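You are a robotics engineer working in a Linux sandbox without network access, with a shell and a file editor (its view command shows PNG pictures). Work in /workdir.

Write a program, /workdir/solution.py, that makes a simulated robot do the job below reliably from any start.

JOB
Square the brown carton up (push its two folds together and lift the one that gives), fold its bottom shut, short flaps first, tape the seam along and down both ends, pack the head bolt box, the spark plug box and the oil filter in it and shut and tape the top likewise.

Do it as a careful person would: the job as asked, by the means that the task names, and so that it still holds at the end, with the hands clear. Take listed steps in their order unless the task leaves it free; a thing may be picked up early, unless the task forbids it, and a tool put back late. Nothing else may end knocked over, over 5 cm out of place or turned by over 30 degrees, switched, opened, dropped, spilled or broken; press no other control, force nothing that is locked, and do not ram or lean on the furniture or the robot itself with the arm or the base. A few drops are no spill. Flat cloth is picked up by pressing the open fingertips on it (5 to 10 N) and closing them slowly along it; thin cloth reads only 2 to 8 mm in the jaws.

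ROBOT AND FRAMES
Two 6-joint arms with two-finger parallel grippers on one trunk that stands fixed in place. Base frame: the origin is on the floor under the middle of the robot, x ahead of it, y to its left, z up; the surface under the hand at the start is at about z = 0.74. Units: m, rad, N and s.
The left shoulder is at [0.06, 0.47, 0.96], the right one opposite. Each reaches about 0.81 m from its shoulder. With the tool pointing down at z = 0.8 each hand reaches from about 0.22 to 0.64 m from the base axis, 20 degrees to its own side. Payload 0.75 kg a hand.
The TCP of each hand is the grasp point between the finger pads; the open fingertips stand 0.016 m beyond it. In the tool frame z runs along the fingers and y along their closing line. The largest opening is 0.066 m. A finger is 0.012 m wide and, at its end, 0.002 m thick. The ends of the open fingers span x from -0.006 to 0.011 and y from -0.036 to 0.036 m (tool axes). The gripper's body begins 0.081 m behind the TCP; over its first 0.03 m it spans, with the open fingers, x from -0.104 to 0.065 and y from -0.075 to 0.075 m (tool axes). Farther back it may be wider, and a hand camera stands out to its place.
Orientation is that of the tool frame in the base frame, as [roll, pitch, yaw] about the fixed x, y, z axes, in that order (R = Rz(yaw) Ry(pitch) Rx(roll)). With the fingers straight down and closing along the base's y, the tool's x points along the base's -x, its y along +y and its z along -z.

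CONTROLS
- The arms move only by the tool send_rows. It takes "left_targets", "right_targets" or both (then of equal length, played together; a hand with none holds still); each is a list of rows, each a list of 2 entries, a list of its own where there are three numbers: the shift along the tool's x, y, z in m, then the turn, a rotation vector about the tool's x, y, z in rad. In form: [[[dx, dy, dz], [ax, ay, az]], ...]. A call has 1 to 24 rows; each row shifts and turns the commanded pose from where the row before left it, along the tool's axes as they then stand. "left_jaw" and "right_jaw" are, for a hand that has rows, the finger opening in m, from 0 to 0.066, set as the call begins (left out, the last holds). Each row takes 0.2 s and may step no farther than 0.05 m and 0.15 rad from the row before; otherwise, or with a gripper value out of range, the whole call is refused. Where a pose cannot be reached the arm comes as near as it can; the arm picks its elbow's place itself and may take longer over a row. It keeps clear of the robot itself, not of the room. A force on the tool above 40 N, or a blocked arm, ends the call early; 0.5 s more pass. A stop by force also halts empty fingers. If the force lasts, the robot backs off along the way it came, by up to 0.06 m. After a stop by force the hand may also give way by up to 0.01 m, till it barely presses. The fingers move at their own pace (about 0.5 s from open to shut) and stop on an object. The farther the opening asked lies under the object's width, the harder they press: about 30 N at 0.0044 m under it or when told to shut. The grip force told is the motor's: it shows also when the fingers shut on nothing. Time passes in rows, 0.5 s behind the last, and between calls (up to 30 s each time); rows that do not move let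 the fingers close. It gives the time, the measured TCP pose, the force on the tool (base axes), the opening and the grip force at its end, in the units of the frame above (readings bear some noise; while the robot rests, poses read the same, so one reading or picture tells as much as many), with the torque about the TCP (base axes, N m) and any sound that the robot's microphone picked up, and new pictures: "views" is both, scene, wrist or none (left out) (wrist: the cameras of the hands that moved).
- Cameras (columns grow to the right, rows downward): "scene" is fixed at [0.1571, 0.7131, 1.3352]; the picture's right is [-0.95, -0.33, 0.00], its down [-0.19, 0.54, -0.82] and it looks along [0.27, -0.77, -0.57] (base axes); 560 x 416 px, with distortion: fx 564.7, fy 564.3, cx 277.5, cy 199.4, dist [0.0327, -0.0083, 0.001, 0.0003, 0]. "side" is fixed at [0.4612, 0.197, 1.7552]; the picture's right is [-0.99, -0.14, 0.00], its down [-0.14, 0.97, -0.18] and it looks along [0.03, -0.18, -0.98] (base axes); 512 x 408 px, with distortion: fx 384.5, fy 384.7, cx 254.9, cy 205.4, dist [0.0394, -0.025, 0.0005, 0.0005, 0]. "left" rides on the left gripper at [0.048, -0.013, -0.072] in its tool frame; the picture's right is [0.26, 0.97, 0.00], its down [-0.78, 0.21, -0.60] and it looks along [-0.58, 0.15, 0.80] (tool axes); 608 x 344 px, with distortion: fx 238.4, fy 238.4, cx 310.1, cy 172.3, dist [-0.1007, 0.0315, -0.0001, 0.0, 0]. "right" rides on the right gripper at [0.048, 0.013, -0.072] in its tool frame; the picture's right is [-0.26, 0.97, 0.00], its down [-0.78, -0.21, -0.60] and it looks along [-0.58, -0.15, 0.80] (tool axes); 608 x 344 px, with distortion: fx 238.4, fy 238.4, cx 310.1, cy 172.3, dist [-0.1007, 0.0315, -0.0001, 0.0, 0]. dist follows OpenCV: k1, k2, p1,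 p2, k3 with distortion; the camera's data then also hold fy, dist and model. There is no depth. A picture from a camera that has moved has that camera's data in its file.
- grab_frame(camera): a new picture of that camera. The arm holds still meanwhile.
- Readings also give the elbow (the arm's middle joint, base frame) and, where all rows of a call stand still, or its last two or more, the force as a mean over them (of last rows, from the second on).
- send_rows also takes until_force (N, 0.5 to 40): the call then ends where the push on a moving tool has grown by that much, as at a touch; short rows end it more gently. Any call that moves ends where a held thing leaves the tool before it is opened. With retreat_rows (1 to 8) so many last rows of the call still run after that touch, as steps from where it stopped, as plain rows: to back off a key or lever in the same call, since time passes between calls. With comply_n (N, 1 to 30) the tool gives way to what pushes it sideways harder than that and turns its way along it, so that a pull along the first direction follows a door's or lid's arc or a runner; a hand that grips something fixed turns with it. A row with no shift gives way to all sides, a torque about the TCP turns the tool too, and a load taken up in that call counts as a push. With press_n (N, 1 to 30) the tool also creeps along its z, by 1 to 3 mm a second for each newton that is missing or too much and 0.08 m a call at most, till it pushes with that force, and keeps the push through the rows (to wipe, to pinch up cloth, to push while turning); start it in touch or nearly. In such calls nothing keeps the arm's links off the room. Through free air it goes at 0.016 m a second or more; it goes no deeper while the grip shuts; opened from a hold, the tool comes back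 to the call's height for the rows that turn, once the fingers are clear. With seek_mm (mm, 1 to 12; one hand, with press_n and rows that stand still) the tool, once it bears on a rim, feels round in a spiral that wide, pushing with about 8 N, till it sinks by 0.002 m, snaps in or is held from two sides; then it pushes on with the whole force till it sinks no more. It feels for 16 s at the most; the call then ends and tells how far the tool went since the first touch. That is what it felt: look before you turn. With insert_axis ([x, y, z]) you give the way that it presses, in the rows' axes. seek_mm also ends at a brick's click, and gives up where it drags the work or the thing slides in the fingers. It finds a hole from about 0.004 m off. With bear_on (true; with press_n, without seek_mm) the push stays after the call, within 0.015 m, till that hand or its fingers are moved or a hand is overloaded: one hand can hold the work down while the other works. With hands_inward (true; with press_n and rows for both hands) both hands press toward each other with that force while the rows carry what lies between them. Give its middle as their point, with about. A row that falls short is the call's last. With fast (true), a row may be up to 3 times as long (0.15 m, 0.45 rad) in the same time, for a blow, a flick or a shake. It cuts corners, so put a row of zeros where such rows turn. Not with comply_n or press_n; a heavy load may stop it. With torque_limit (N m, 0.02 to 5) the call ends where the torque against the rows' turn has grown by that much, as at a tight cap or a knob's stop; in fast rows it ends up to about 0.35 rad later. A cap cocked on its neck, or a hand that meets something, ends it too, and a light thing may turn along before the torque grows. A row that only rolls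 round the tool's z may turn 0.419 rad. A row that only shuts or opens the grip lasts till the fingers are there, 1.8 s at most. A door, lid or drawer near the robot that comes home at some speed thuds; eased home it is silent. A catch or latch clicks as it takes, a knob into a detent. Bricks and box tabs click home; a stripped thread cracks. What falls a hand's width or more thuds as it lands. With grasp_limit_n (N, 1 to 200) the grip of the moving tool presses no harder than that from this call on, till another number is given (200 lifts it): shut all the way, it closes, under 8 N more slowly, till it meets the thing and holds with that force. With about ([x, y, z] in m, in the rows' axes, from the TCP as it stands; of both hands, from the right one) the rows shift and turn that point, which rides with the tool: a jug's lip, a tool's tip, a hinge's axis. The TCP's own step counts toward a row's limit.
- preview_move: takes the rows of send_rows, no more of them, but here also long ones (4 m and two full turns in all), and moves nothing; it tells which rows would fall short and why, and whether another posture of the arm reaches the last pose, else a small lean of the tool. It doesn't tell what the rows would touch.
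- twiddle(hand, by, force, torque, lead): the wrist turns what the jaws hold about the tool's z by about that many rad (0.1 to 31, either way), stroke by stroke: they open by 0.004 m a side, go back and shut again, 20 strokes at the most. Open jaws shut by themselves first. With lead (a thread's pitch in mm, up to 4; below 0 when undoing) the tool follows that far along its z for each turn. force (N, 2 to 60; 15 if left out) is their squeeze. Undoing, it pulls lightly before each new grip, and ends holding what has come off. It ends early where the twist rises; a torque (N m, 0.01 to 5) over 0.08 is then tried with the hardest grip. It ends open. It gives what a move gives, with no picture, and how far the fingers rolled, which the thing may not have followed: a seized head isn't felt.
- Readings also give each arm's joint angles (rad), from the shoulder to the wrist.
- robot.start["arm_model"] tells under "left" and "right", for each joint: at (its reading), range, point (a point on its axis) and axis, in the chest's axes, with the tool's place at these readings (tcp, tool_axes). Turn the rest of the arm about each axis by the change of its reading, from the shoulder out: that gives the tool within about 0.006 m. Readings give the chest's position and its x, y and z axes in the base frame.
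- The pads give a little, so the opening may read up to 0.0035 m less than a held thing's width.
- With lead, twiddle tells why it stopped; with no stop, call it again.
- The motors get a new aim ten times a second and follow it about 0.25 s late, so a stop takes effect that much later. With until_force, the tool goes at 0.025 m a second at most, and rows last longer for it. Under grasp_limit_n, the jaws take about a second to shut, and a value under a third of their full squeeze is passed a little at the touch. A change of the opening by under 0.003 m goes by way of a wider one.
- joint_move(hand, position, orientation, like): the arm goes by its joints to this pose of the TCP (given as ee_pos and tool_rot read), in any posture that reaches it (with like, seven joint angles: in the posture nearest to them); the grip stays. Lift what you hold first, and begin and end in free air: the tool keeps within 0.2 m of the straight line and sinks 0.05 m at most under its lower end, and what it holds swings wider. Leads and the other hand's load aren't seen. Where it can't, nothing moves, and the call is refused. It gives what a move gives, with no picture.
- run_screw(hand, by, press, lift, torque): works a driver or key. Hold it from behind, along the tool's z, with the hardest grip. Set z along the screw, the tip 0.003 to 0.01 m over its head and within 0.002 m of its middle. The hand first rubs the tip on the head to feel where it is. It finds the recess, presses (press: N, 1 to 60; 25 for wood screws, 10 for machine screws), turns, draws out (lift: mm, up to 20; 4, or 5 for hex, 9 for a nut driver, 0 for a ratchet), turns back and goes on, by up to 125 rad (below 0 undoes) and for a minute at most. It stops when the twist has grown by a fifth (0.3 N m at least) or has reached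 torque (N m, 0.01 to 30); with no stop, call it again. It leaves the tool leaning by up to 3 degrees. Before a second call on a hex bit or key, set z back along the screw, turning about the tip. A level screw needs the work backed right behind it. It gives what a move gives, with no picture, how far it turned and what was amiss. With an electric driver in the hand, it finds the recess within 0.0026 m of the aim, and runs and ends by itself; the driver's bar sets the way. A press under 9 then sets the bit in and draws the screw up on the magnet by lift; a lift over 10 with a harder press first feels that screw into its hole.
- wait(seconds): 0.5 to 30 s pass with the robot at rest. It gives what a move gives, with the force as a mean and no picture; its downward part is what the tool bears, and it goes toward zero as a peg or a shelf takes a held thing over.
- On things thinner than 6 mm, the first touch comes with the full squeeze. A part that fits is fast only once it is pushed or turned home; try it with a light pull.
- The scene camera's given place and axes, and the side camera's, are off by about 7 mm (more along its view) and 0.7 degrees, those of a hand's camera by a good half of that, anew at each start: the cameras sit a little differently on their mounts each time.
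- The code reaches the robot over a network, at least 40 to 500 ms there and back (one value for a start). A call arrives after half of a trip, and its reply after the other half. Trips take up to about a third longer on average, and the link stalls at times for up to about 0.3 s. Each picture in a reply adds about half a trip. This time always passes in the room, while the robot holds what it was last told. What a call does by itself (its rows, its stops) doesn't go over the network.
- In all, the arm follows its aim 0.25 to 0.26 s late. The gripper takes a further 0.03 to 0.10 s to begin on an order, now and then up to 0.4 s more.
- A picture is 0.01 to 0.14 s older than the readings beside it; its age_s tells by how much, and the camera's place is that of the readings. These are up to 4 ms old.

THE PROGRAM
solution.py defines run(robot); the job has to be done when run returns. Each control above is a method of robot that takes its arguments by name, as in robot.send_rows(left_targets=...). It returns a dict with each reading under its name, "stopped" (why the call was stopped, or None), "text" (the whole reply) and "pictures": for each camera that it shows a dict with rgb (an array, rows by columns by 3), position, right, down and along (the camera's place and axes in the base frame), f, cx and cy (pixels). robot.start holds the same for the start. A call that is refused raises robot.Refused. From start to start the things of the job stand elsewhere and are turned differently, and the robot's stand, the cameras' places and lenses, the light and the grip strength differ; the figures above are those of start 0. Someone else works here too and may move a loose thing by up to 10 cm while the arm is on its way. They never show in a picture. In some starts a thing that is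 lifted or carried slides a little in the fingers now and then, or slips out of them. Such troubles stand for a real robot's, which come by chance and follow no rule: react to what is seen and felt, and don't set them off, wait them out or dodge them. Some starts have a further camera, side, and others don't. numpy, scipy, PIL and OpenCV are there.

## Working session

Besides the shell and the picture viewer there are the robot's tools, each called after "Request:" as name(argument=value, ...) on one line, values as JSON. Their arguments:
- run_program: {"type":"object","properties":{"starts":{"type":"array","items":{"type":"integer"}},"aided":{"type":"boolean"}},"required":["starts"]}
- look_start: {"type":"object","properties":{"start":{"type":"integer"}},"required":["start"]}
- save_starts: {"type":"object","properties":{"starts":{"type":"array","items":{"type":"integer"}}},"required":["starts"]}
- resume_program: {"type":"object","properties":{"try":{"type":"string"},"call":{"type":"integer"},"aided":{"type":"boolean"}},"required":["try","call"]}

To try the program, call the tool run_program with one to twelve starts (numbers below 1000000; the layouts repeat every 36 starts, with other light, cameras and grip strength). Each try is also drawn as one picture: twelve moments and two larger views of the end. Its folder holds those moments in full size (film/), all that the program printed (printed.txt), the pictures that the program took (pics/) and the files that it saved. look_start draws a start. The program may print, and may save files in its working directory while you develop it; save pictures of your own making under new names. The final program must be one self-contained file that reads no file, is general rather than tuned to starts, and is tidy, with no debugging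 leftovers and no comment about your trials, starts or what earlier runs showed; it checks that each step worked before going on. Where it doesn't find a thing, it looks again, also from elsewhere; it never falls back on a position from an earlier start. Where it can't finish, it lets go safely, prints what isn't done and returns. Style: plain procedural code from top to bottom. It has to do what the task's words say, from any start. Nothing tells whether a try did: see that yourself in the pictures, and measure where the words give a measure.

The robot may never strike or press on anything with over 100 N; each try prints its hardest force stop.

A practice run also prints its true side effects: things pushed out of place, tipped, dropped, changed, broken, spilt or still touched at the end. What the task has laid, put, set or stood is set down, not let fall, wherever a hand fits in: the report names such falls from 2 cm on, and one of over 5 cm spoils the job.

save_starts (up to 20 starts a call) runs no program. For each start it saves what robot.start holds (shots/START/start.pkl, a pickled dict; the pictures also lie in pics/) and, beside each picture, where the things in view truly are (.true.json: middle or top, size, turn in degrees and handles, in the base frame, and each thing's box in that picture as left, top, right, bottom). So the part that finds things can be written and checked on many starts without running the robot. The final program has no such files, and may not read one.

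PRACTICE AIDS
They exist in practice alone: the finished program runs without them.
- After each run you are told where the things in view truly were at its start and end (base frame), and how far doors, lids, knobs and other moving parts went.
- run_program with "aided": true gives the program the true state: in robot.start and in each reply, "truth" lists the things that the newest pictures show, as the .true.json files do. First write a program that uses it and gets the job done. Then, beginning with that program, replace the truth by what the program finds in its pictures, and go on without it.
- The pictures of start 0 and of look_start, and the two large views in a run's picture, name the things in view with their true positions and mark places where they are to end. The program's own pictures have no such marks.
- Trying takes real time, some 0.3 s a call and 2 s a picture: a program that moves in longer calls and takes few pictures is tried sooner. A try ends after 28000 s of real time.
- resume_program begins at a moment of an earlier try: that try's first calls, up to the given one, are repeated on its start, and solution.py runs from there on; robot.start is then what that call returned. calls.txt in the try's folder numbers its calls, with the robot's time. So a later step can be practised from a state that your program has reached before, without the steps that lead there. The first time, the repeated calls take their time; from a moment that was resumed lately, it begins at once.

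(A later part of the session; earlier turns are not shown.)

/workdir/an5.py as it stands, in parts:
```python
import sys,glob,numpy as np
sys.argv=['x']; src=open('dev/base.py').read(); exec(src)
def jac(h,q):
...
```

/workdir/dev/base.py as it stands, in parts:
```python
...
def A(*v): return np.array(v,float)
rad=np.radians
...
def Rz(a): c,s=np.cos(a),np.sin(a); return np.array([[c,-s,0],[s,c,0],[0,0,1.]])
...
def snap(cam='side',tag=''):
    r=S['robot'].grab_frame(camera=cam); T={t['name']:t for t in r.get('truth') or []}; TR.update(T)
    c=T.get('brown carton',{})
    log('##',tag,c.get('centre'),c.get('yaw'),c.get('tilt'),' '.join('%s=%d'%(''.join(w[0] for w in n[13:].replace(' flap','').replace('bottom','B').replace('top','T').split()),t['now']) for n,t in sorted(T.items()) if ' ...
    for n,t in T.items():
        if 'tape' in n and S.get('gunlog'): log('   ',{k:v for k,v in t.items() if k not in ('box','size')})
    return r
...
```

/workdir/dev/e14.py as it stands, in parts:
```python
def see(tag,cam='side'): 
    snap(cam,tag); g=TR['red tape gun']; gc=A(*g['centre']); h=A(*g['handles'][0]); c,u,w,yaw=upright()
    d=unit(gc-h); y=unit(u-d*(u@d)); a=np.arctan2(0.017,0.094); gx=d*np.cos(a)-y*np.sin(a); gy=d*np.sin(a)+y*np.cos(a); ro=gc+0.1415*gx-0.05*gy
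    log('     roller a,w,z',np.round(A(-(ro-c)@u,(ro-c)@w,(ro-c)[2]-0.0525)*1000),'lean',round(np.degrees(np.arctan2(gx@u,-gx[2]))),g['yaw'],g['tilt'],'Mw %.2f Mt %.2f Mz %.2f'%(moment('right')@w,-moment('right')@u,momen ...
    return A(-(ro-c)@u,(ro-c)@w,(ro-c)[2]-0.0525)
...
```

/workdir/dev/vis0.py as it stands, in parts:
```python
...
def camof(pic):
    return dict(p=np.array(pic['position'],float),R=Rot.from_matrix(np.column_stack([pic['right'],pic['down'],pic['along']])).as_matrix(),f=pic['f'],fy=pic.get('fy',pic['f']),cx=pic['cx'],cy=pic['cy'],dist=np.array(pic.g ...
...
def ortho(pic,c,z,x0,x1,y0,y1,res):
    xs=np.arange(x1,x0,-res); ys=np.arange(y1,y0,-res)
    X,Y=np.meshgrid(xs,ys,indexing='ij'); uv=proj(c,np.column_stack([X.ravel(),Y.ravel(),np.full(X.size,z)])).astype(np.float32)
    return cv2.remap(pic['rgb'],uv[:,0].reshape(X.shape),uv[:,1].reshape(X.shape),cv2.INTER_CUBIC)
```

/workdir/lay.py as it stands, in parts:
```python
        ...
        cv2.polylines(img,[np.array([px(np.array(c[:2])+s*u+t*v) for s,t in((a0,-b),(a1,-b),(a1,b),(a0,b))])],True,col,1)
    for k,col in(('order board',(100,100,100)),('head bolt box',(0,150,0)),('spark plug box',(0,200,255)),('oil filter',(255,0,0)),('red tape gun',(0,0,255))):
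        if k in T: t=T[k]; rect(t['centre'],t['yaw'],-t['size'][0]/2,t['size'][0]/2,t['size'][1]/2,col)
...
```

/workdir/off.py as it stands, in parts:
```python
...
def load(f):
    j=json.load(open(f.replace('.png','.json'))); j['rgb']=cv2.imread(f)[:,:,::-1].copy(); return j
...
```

View /workdir/v/a.png

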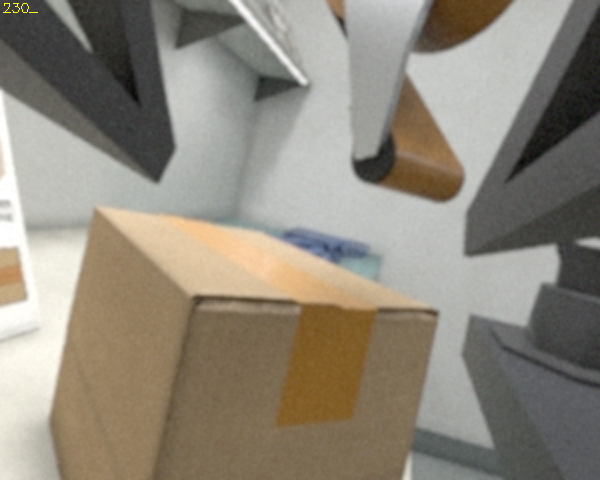

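```bash
cd /workdir
cat an2.py an3.py dev/vis0.py mont.py; ls shots/0 shots/0/pics 2>/dev/null; python3 -c "
import cv2,scipy,numpy; print(cv2.__version__,scipy.__version__,numpy.__version__)"
```

```text
for f in ('lib0','kin','lib1','vis0'): exec(open(f'dev/{f}.py').read())
import pickle,sys
np.set_printoptions(linewidth=220,suppress=True,precision=1)
def feats(rgb):
    f=cv2.GaussianBlur(rgb.astype(np.float32),(0,0),0.7); s=f.sum(2)+1
    return (f[...,0]-f[...,2])/s, s/3
def segs(m):
    # (a,b,outward,kind)
    a,b,c,d,e=m
    zl=lambda u:0.0077+ (u+0.11)/0.15*0.0052
    L=[]
    for s in (1,-1):
        L.append(((-0.10,s*(0.122+a),zl(-0.10)),(0.03,s*(0.122+a),zl(0.03)),(0,s,0),0))
        L.append(((0.05,s*(0.1255+b),0.013),(0.25,s*(0.1255+b),0.013),(0,s,0),0))
        L.append(((-0.106+c,s*0.06,zl(-0.106)),(-0.106+c,s*0.115,zl(-0.106)),(-1,0,0),0))
        L.append(((0.259+d,s*0.06,0.013),(0.259+d,s*0.115,0.013),(1,0,0),0))
        L.append(((0.038+e,s*0.06,0.012),(0.038+e,s*0.115,0.012),(1,0,0),1))
    return L
def samples(m,o,Rc):
    P=[];N=[];K=[]
    for a,b,n,k in segs(m):
        a,b=np.array(a),np.array(b); n_=int(np.linalg.norm(b-a)/0.008+0.5)
        for t in np.linspace(0,1,max(n_,6) if k<2 else 2):
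            P.append(o+Rc@(a+(b-a)*t)); N.append(Rc@np.array(n,float)); K.append(k)
    return np.array(P),np.array(N),np.array(K)
def measure(F,c,P,N,K,rng):
    br,lum=F; H,W=br.shape; out=[]
    ts=np.linspace(-rng,rng,61)
    for i,(p,n,k) in enumerate(zip(P,N,K)):
        uv=proj(c,p+ts[:,None]*n)
        if uv.min()<2 or uv[:,0].max()>W-3 or uv[:,1].max()>H-3: continue
        b=map_coordinates(br,uv[:,::-1].T,order=1); l=map_coordinates(lum,uv[:,::-1].T,order=1)
        if k==0:
            if l.min()<60: continue
            g=-np.gradient(b); j=g.argmax()
            if b[:5].mean()-b[-5:].mean()<0.05 or j<3 or j>57: continue
            w=np.maximum(g-0.5*g[j],0)*(np.abs(np.arange(61)-j)<12)
        else:
            if min(l[:4].mean(),l[-4:].mean())<90 or l.min()>0.8*np.median(l): continue
            w=np.maximum((np.median(l)+l.min())/2-l,0)
        t=(w*ts).sum()/w.sum()
        out.append((i,*proj(c,p+t*n)[0]))
    return np.array(out)
def resid(c,P,N,obs):
    i=obs[:,0].astype(int); T=np.cross(N[i],EZ)
    a=proj(c,P[i]); b=proj(c,P[i]+T*0.002); t=(b-a); t/=np.linalg.norm(t,axis=1)[:,None]
    d=obs[:,1:]-a; return d[:,0]*t[:,1]-d[:,1]*t[:,0]
def moved(c,x):
    c=dict(c); c['p']=c['p']+x[:3]; c['R']=rv(x[3:6])@c['R']; return c
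OUT={}
for st,o,yaw in ((24,A(0.418,-0.036,0.74),-90),(0,A(0.434,-0.055,0.74),-99.8)):
    D,T=pickle.load(open(f'runs/007_start{st}/fric.pkl','rb')); Rc=Rz(rad(yaw))
    m=np.zeros(5); P,N,K=samples(m,o,Rc)
    for d in D:
        F=feats(d['pic']['rgb']); c0=camof(d['pic']); x=np.zeros(6)
        for rng in (0.035,0.025,0.012,0.007,0.007):
            obs=measure(F,moved(c0,x),P,N,K,rng)
            if len(obs)<10: continue
            x=least_squares(lambda x:np.r_[resid(moved(c0,x),P,N,obs),x[:3]/0.02,x[3:]/0.06],x,loss='soft_l1',f_scale=1).x
        d['obs']=obs; d['x']=x; d['rms']=np.median(np.abs(resid(moved(c0,x),P,N,obs))) if len(obs)>9 else 9
        if st==24 and len(OUT)==0 and (D.index(d) if False else 1): pass
    for d in D[0:8]+D[28:36]: print(d['h'],len(d['obs']),round(d['rms'],2),d['x'][:3]*1000,np.degrees(d['x'][3:]))
    OUT[st]=(D,o,Rc)
pickle.dump(OUT,open('cal.pkl','wb'))
src=open('an2.py').read().split('OUT={}')[0]; exec(src)
OUT=pickle.load(open('cal.pkl','rb'))
def grav(q):
    a=q[1]+BEND; f=q[1]+q[2]; R=Ry(f)@Rz(q[3])@Ry(q[4])
    return np.sin(a),np.sin(f),R[0,2]
def model(d,x,kind):
    h=d['h']; c=camof(d['pic']); p,R=d['meas']; q=ik(h,p,R)
    Rm=R.T@c['R']; pm=R.T@(c['p']-p)
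    dq=np.zeros(6)
    if 'q' in kind: dq=x[:6].copy()
    if 'g' in kind:
        ga,gf,gh=grav(q); dq[1]+=x[12]*(ga+0.6*gf+0.25*gh); dq[2]+=x[13]*(gf+0.4*gh); dq[4]+=x[14]*gh
    if 'b' in kind: dq+=x[15:21]*d['dir']
    p2,R2=fk(h,q+dq)[:2]
    if 'w' in kind: R2=rv(x[21:24])@R2; p2=p2+x[24:27]
    if 't' in kind: p2=p2+R2@x[27:30]; R2=R2@rv(x[30:33])
    c['p']=p2+R2@(pm+x[6:9]); c['R']=R2@rv(x[9:12])@Rm
    return c,p2,R2
sig=np.r_[[0.05]*6,[0.004]*3,[0.007]*3,[0.05]*3,[0.02]*6,[0.06]*3,[0.01]*3,[0.01]*3,[0.06]*3]
for st,(D,o,Rc) in OUT.items():
  P,N,K=samples(np.zeros(5),o,Rc)
  for h in ('right','left'):
    ds=[d for d in D if d['h']==h and len(d['obs'])>30]
    for kind in ('q','qg','qgb','w','wt','qgwt'):
        def f(x):
            return np.concatenate([resid(model(d,x,kind)[0],P,N,d['obs']) for d in ds]+[x/sig])
        r=least_squares(f,np.zeros(33),loss='soft_l1',f_scale=1,x_scale=sig,max_nfev=15); x=r.x
        e=np.array([np.r_[(model(d,x,kind)[1]-d['meas'][0])*1000,np.degrees(logm(model(d,x,kind)[2]@d['meas'][1].T))] for d in ds])
        print(st,h,kind,round(r.cost),round(np.median(np.abs(r.fun)),2),'dq',x[:6]*1000,'mnt',x[6:9]*1000,np.degrees(x[9:12]),'g',x[12:15]*1000,'b' if 'b' in kind else '',x[15:21]*1000 if 'b' in kind else '','tcp',e.mean(0),e.std(0))
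from scipy.optimize import least_squares
from scipy.ndimage import map_coordinates
def camof(pic):
    return dict(p=np.array(pic['position'],float),R=Rot.from_matrix(np.column_stack([pic['right'],pic['down'],pic['along']])).as_matrix(),f=pic['f'],fy=pic.get('fy',pic['f']),cx=pic['cx'],cy=pic['cy'],dist=np.array(pic.get('dist',[0,0,0,0,0]),float))
def proj(c,P):
    X=(np.atleast_2d(P)-c['p'])@c['R']; z=np.maximum(X[:,2],1e-3)
    x,y=X[:,0]/z,X[:,1]/z; r2=np.minimum(x*x+y*y,4.0); k1,k2,p1,p2,k3=c['dist']
    g=1+k1*r2+k2*r2*r2+k3*r2**3
    xd=x*g+2*p1*x*y+p2*(r2+2*x*x); yd=y*g+p1*(r2+2*y*y)+2*p2*x*y
    return np.column_stack([c['f']*xd+c['cx'],c['fy']*yd+c['cy']])
def rays(c,uv):
    uv=np.atleast_2d(uv).astype(float); xd=(uv[:,0]-c['cx'])/c['f']; yd=(uv[:,1]-c['cy'])/c['fy']; x,y=xd.copy(),yd.copy(); k1,k2,p1,p2,k3=c['dist']
    for i in range(12):
        r2=x*x+y*y; g=1+k1*r2+k2*r2*r2+k3*r2**3
        x=(xd-2*p1*x*y-p2*(r2+2*x*x))/g; y=(yd-p1*(r2+2*y*y)-2*p2*x*y)/g
    return np.column_stack([x,y,np.ones_like(x)])@c['R'].T
def onplane(c,uv,z):
    d=rays(c,uv); return c['p']+d*((z-c['p'][2])/d[:,2])[:,None]
def ortho(pic,c,z,x0,x1,y0,y1,res):
    xs=np.arange(x1,x0,-res); ys=np.arange(y1,y0,-res)
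    X,Y=np.meshgrid(xs,ys,indexing='ij'); uv=proj(c,np.column_stack([X.ravel(),Y.ravel(),np.full(X.size,z)])).astype(np.float32)
    return cv2.remap(pic['rgb'],uv[:,0].reshape(X.shape),uv[:,1].reshape(X.shape),cv2.INTER_CUBIC)
import sys, cv2, numpy as np
def mont(files, out, cols=3, scale=1.0, labels=True):
    ims=[]
    for f in files:
        im=cv2.imread(f)
        if im is None: continue
        if scale!=1: im=cv2.resize(im,None,fx=scale,fy=scale,interpolation=cv2.INTER_CUBIC if scale>1 else cv2.INTER_AREA)
        if labels:
            lab='/'.join(f.split('/')[-3:]).replace('/pics','').replace('.png','')
            cv2.putText(im,lab,(3,14),0,0.45,(0,0,0),3);cv2.putText(im,lab,(3,14),0,0.45,(0,255,255),1)
        ims.append(im)
    h=max(i.shape[0] for i in ims); w=max(i.shape[1] for i in ims)
    cols=min(cols,len(ims))
    rows=(len(ims)+cols-1)//cols
    M=np.zeros((rows*h,cols*w,3),np.uint8)
    for k,im in enumerate(ims):
        r,c=divmod(k,cols); M[r*h:r*h+im.shape[0],c*w:c*w+im.shape[1]]=im
    cv2.imwrite(out,M)
if __name__=='__main__':
    mont(sys.argv[4:],sys.argv[1],int(sys.argv[2]),float(sys.argv[3]))
shots/0:
pics
start.pkl

shots/0/pics:
000_left.json
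000_left.png
000_left.true.json
000_right.json
000_right.png
000_right.true.json
000_scene.json
000_scene.png
000_scene.true.json
000_side.json
000_side.png
000_side.true.json
4.12.0 1.16.1 2.3.5
```

```bash
cd /workdir; python3 - <<'E'
import pickle,cv2,numpy as np
out=[]
for s in range(36):
    d=pickle.load(open(f'shots/{s}/start.pkl','rb')); im=d['pictures']['scene']['rgb'][:,:,::-1]
    im=cv2.resize(im,(280,208),interpolation=cv2.INTER_AREA); cv2.putText(im,str(s)+('' if 'side' in d['pictures'] else ' noside'),(2,14),0,0.5,(0,255,255),1); out.append(im)
cv2.imwrite('v/a.png',np.vstack([np.hstack(out[i:i+6]) for i in range(0,36,6)]))
print(d.keys()); print({k:v for k,v in d['pictures']['scene'].items() if k!='rgb'})
E
```

```text
dict_keys(['stopped', 'text', 'clock', 'left_ee_pos', 'left_tool_rot', 'left_ft_force', 'left_wrist_torque', 'left_finger_gap', 'left_gripper_force', 'left_joint angles', 'left_elbow', 'right_ee_pos', 'right_tool_rot', 'right_ft_force', 'right_wrist_torque', 'right_finger_gap', 'right_gripper_force', 'right_joint angles', 'right_elbow', 'chest position', 'chest axes', 'pictures', 'arm_model'])
{'position': array([ 0.1606, -0.7142,  1.3953]), 'right': array([ 0.8496, -0.5274,  0.    ]), 'down': array([-0.3639, -0.5862, -0.7238]), 'along': array([ 0.3818,  0.615 , -0.69  ]), 'f': 550.6, 'cx': 277.5, 'cy': 199.4, 'fy': 550.2, 'dist': array([ 0.0327, -0.0083,  0.001 ,  0.0003,  0.    ]), 'model': 'radial', 'age_s': 0.09}
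```

View /workdir/v/a.png

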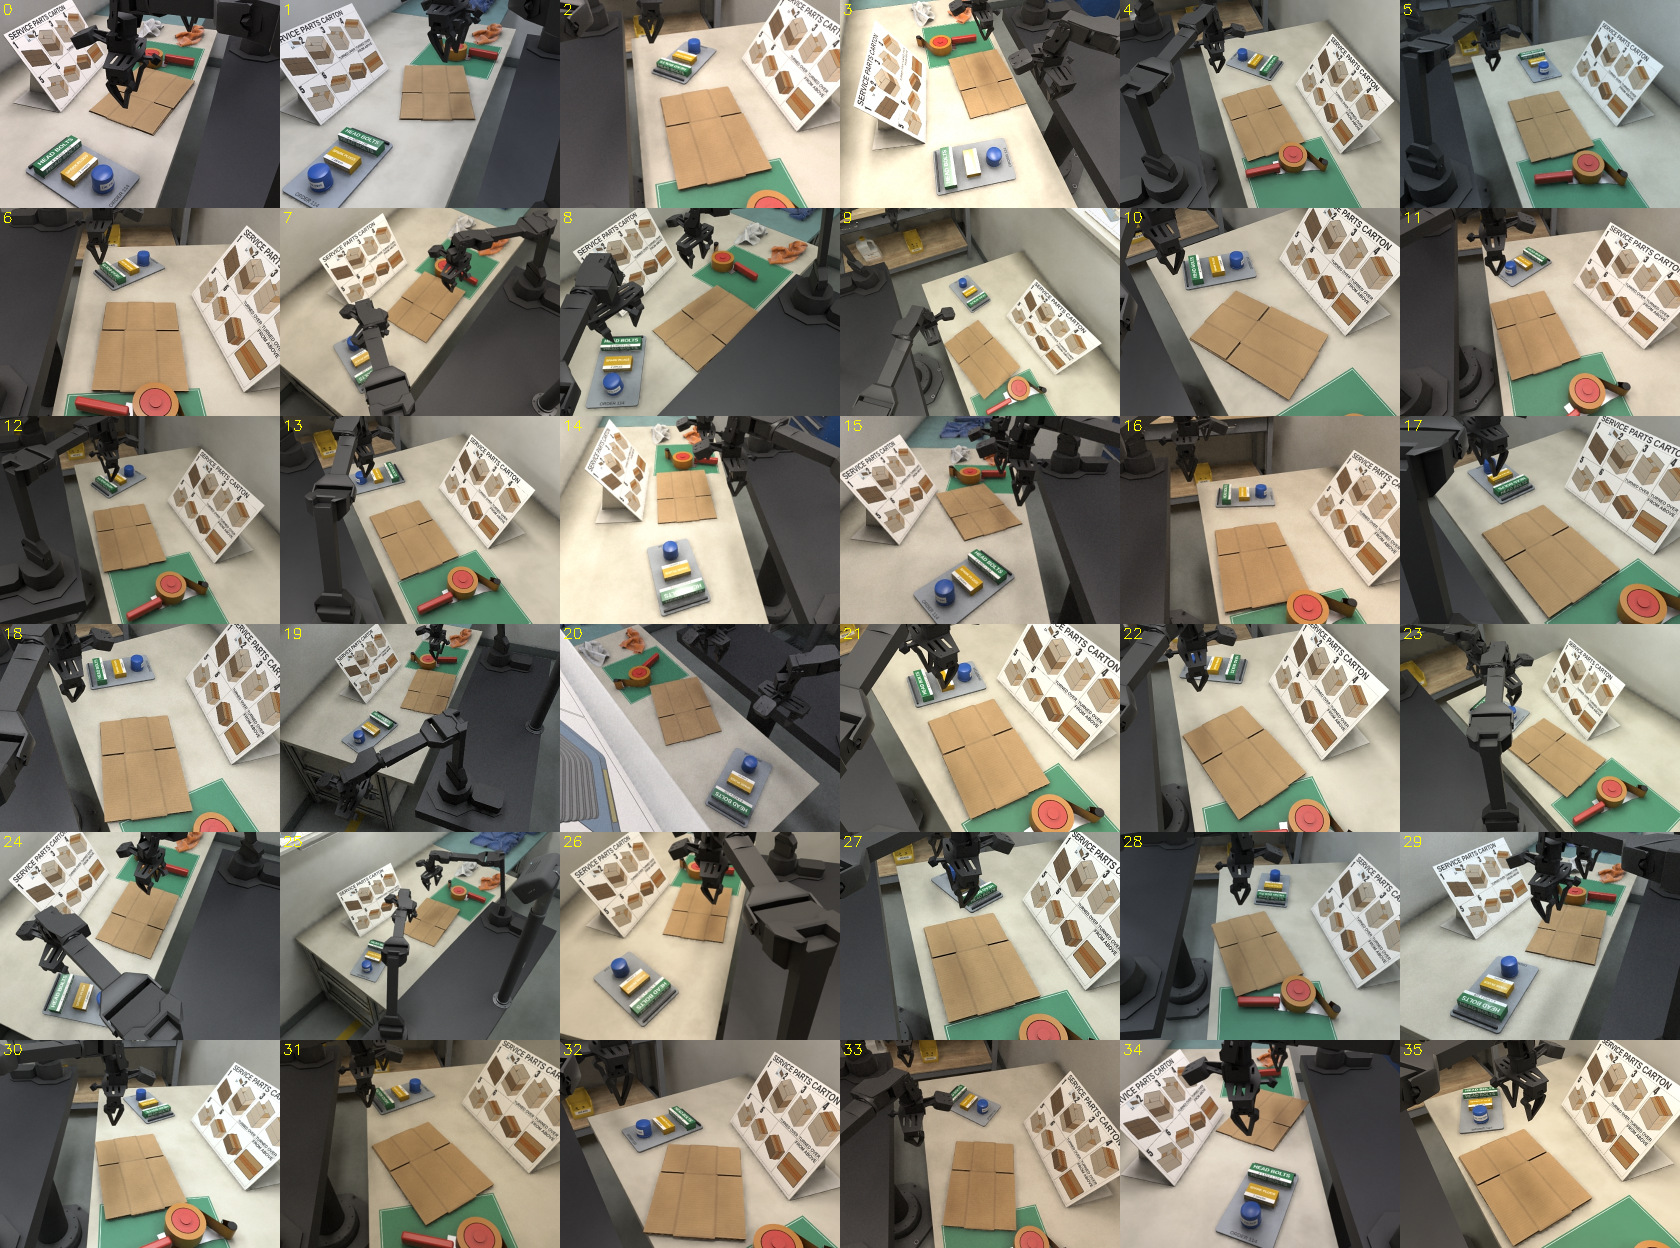

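```bash
cd /workdir; cat > lay2.py <<'E'
import pickle,json,glob
exec(open('dev/base.py').read()); exec(open('dev/vis0.py').read())
out=[]
for s in range(36):
    d=pickle.load(open(f'shots/{s}/start.pkl','rb')); T={}
    for f in glob.glob(f'shots/{s}/pics/*.true.json'):
        j=json.load(open(f)); j=j if isinstance(j,list) else j.get('things',j)
        for t in j: T[t['name']]=t
    g=lambda n:(tuple(np.round(T[n]['centre'][:2],2)),round(T[n]['yaw'])) if n in T else None
    print(s,'C',*np.round(T['brown carton']['centre'],3),round(T['brown carton']['yaw']),'G',*(np.round(T['red tape gun']['centre'][:2],2) if 'red tape gun' in T else ''),T.get('red tape gun',{}).get('yaw'),'B',*(np.round(T['order board']['centre'][:2],2) if 'order board' in T else ''),T.get('order board',{}).get('yaw'),'|',*np.round(d['chest position'],3))
    pic=d['pictures'].get('side',d['pictures']['scene']); im=np.ascontiguousarray(ortho(pic,camof(pic),0.74,0.1,0.8,-0.7,0.5,0.0045)[:,:,::-1])
    for x in (0.25,0.6): r=int((0.8-x)/0.0045); im[r,::3]=(0,0,255)
    P=[A(0.41,-0.155)+Rz(rad(-42))[:2,:2]@A(a*0.114,b*0.079) for a,b in ((1,1),(1,-1),(-1,-1),(-1,1))]
    cv2.polylines(im,[np.int32([((0.5-p[1])/0.0045,(0.8-p[0])/0.0045) for p in P])],True,(255,0,0),1)
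    cv2.putText(im,str(s),(2,14),0,0.5,(0,255,255),1); out.append(im)
cv2.imwrite('v/a.png',np.vstack([np.hstack(out[i:i+6]) for i in range(0,36,6)]))
E
python3 lay2.py
```

```text
0 C 0.434 -0.055 0.742 -100 G None B 0.46 0.28 -105.0 | 0.0 -0.0 0.96
1 C 0.418 -0.064 0.742 -68 G None B 0.55 0.33 174.0 | -0.0 0.0 0.96
2 C 0.407 -0.069 0.742 -89 G None B 0.41 0.24 138.0 | 0.0 -0.0 0.96
3 C 0.384 -0.124 0.742 -86 G 0.51 -0.47 -2.0 B 0.54 0.18 -93.0 | -0.0 -0.0 0.96
4 C 0.455 -0.154 0.742 -86 G None B 0.55 0.14 -136.0 | -0.0 0.0 0.96Traceback (most recent call last):
  File "/workdir/lay2.py", line 10, in <module>
    print(s,'C',*np.round(T['brown carton']['centre'],3),round(T['brown carton']['yaw']),'G',*(np.round(T['red tape gun']['centre'][:2],2) if 'red tape gun' in T else ''),T.get('red tape gun',{}).get('yaw'),'B',*(np.round(T['order board']['centre'][:2],2) if 'order board' in T else ''),T.get('order board',{}).get('yaw'),'|',*np.round(d['chest position'],3))
                          ~^^^^^^^^^^^^^^^^
KeyError: 'brown carton'
```

View /workdir/v/a.png

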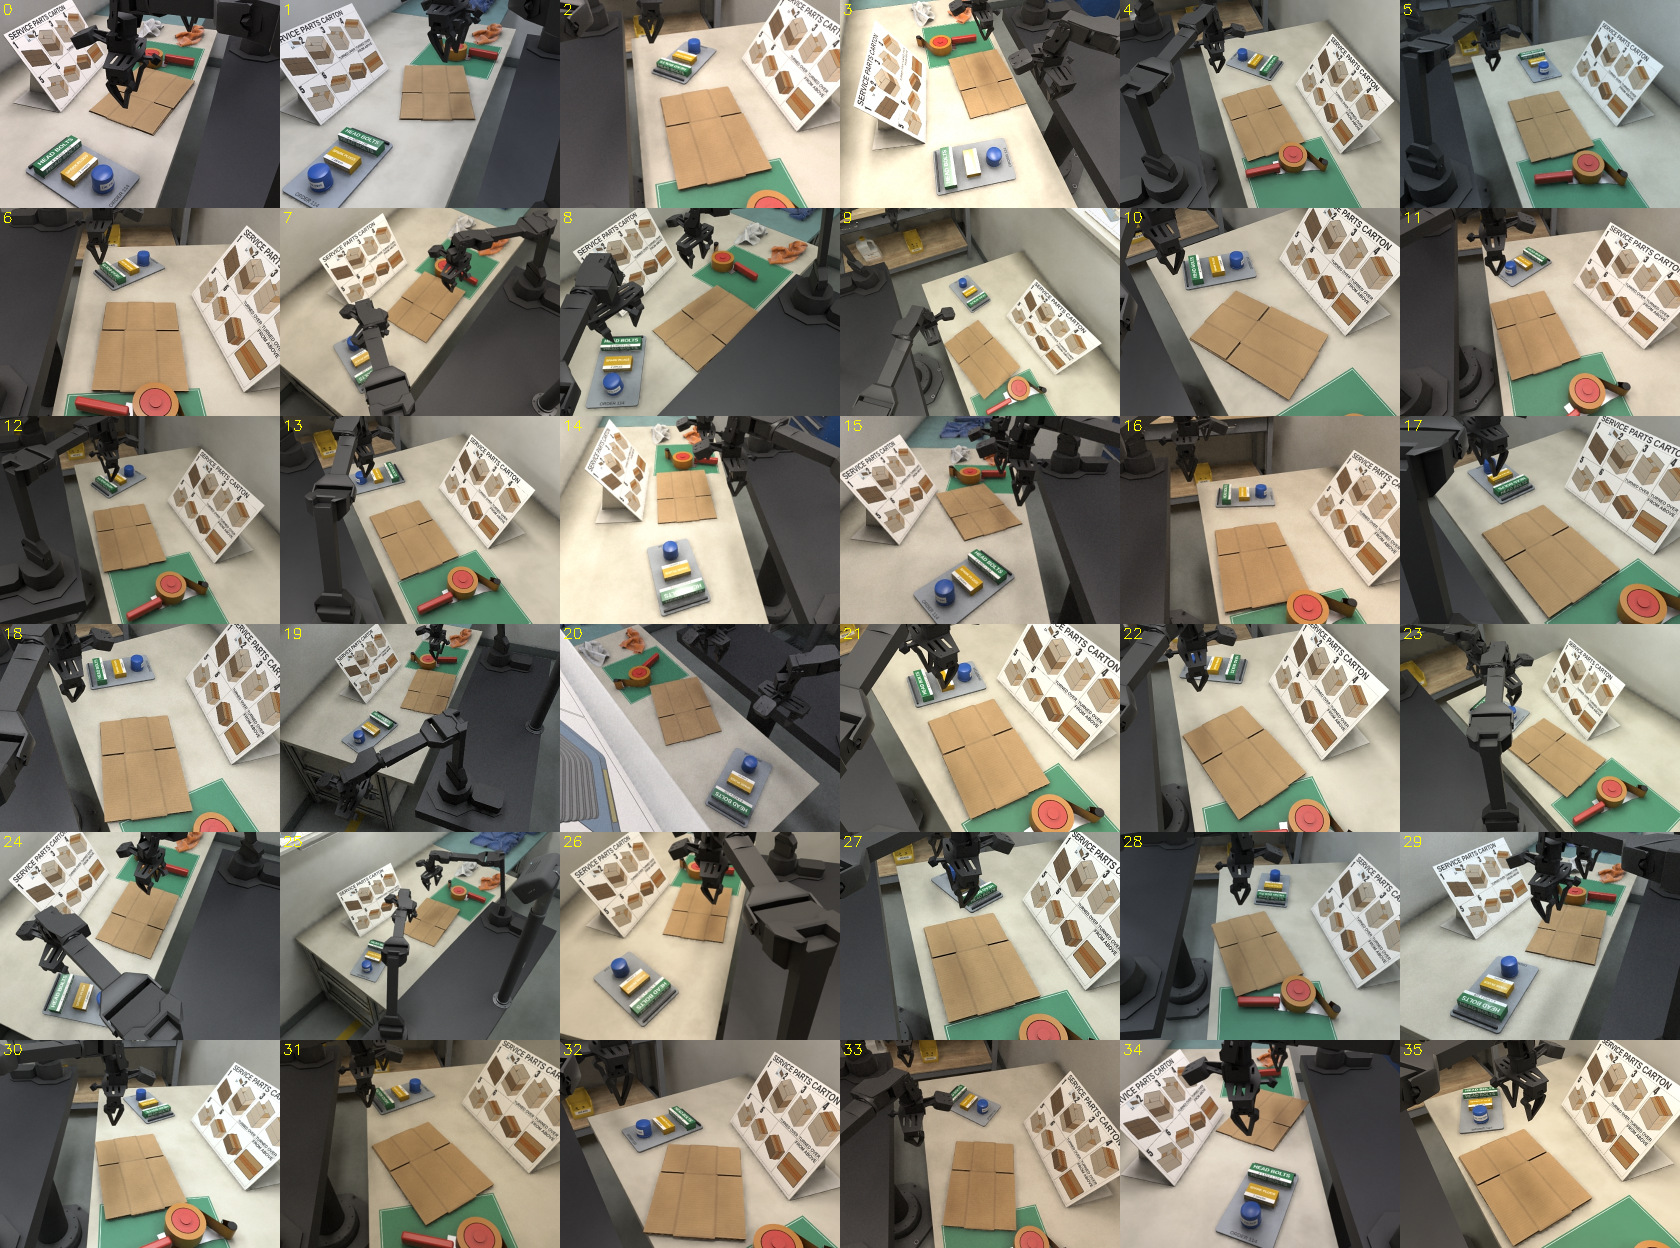

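```bash
cd /workdir; python3 - <<'E'
s=open('lay2.py').read()
a=s.index("    g=lambda"); b=s.index("    pic=d")
s=s[:a]+"""    g=lambda n:'%.2f %.2f %d'%(*T[n]['centre'][:2],T[n]['yaw']) if n in T else '-'
    print(s,'C',g('brown carton'),'G',g('red tape gun'),'B',g('order board'),end=' || ' if s%2==0 else '\\n')
"""+s[b:]
open('lay2.py','w').write(s)
E
python3 lay2.py
```

```text
0 C 0.43 -0.06 -100 G - B 0.46 0.28 -105 || 1 C 0.42 -0.06 -68 G - B 0.55 0.33 174
2 C 0.41 -0.07 -89 G - B 0.41 0.24 138 || 3 C 0.38 -0.12 -86 G 0.51 -0.47 -2 B 0.54 0.18 -93
4 C 0.46 -0.15 -86 G - B 0.55 0.14 -136 || 5 C - G - B -
6 C 0.43 -0.14 -94 G - B 0.41 0.18 124 || 7 C 0.44 -0.11 -89 G - B 0.49 0.23 70
8 C 0.33 -0.14 -95 G 0.48 -0.55 -7 B 0.43 0.14 -136 || 9 C - G - B -
10 C 0.41 -0.14 -65 G - B 0.47 0.14 74 || 11 C 0.44 -0.16 -84 G - B 0.48 0.15 -59
12 C 0.40 -0.20 -93 G - B 0.46 0.12 116 || 13 C 0.42 -0.09 -90 G - B 0.41 0.26 -94
14 C 0.47 -0.15 -87 G 0.43 -0.49 -14 B 0.52 0.20 14 || 15 C 0.44 -0.19 -63 G 0.48 -0.53 2 B 0.48 0.17 135
16 C 0.46 -0.08 -93 G - B 0.51 0.24 78 || 17 C 0.42 -0.19 -90 G - B 0.49 0.15 -178
18 C 0.43 -0.12 -106 G - B 0.51 0.25 80 || 19 C 0.39 -0.10 -85 G 0.46 -0.43 19 B -
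20 C 0.47 -0.10 -110 G - B 0.49 0.27 -68 || 21 C 0.47 -0.21 -98 G - B 0.50 0.04 78
22 C 0.41 -0.08 -72 G - B 0.44 0.32 -115 || 23 C 0.44 -0.19 -84 G - B 0.41 0.10 19
24 C 0.42 -0.04 -90 G 0.45 -0.42 0 B 0.45 0.31 -78 || 25 C 0.42 -0.21 -81 G 0.39 -0.62 6 B 0.49 0.17 -162
26 C 0.38 -0.12 -87 G - B 0.50 0.24 64 || 27 C 0.42 -0.09 -90 G - B 0.49 0.20 -158
28 C - G 0.55 -0.51 -4 B - || 29 C 0.40 -0.04 -83 G 0.44 -0.37 9 B 0.50 0.28 2
30 C 0.44 -0.08 -82 G - B 0.55 0.28 -158 || 31 C 0.47 -0.13 -67 G - B 0.46 0.22 111
32 C - G - B 0.47 0.16 -87 || 33 C - G - B 0.54 0.21 45
34 C 0.40 -0.11 -119 G - B 0.39 0.26 159 || 35 C 0.39 -0.15 -88 G - B 0.43 0.16 -22
```

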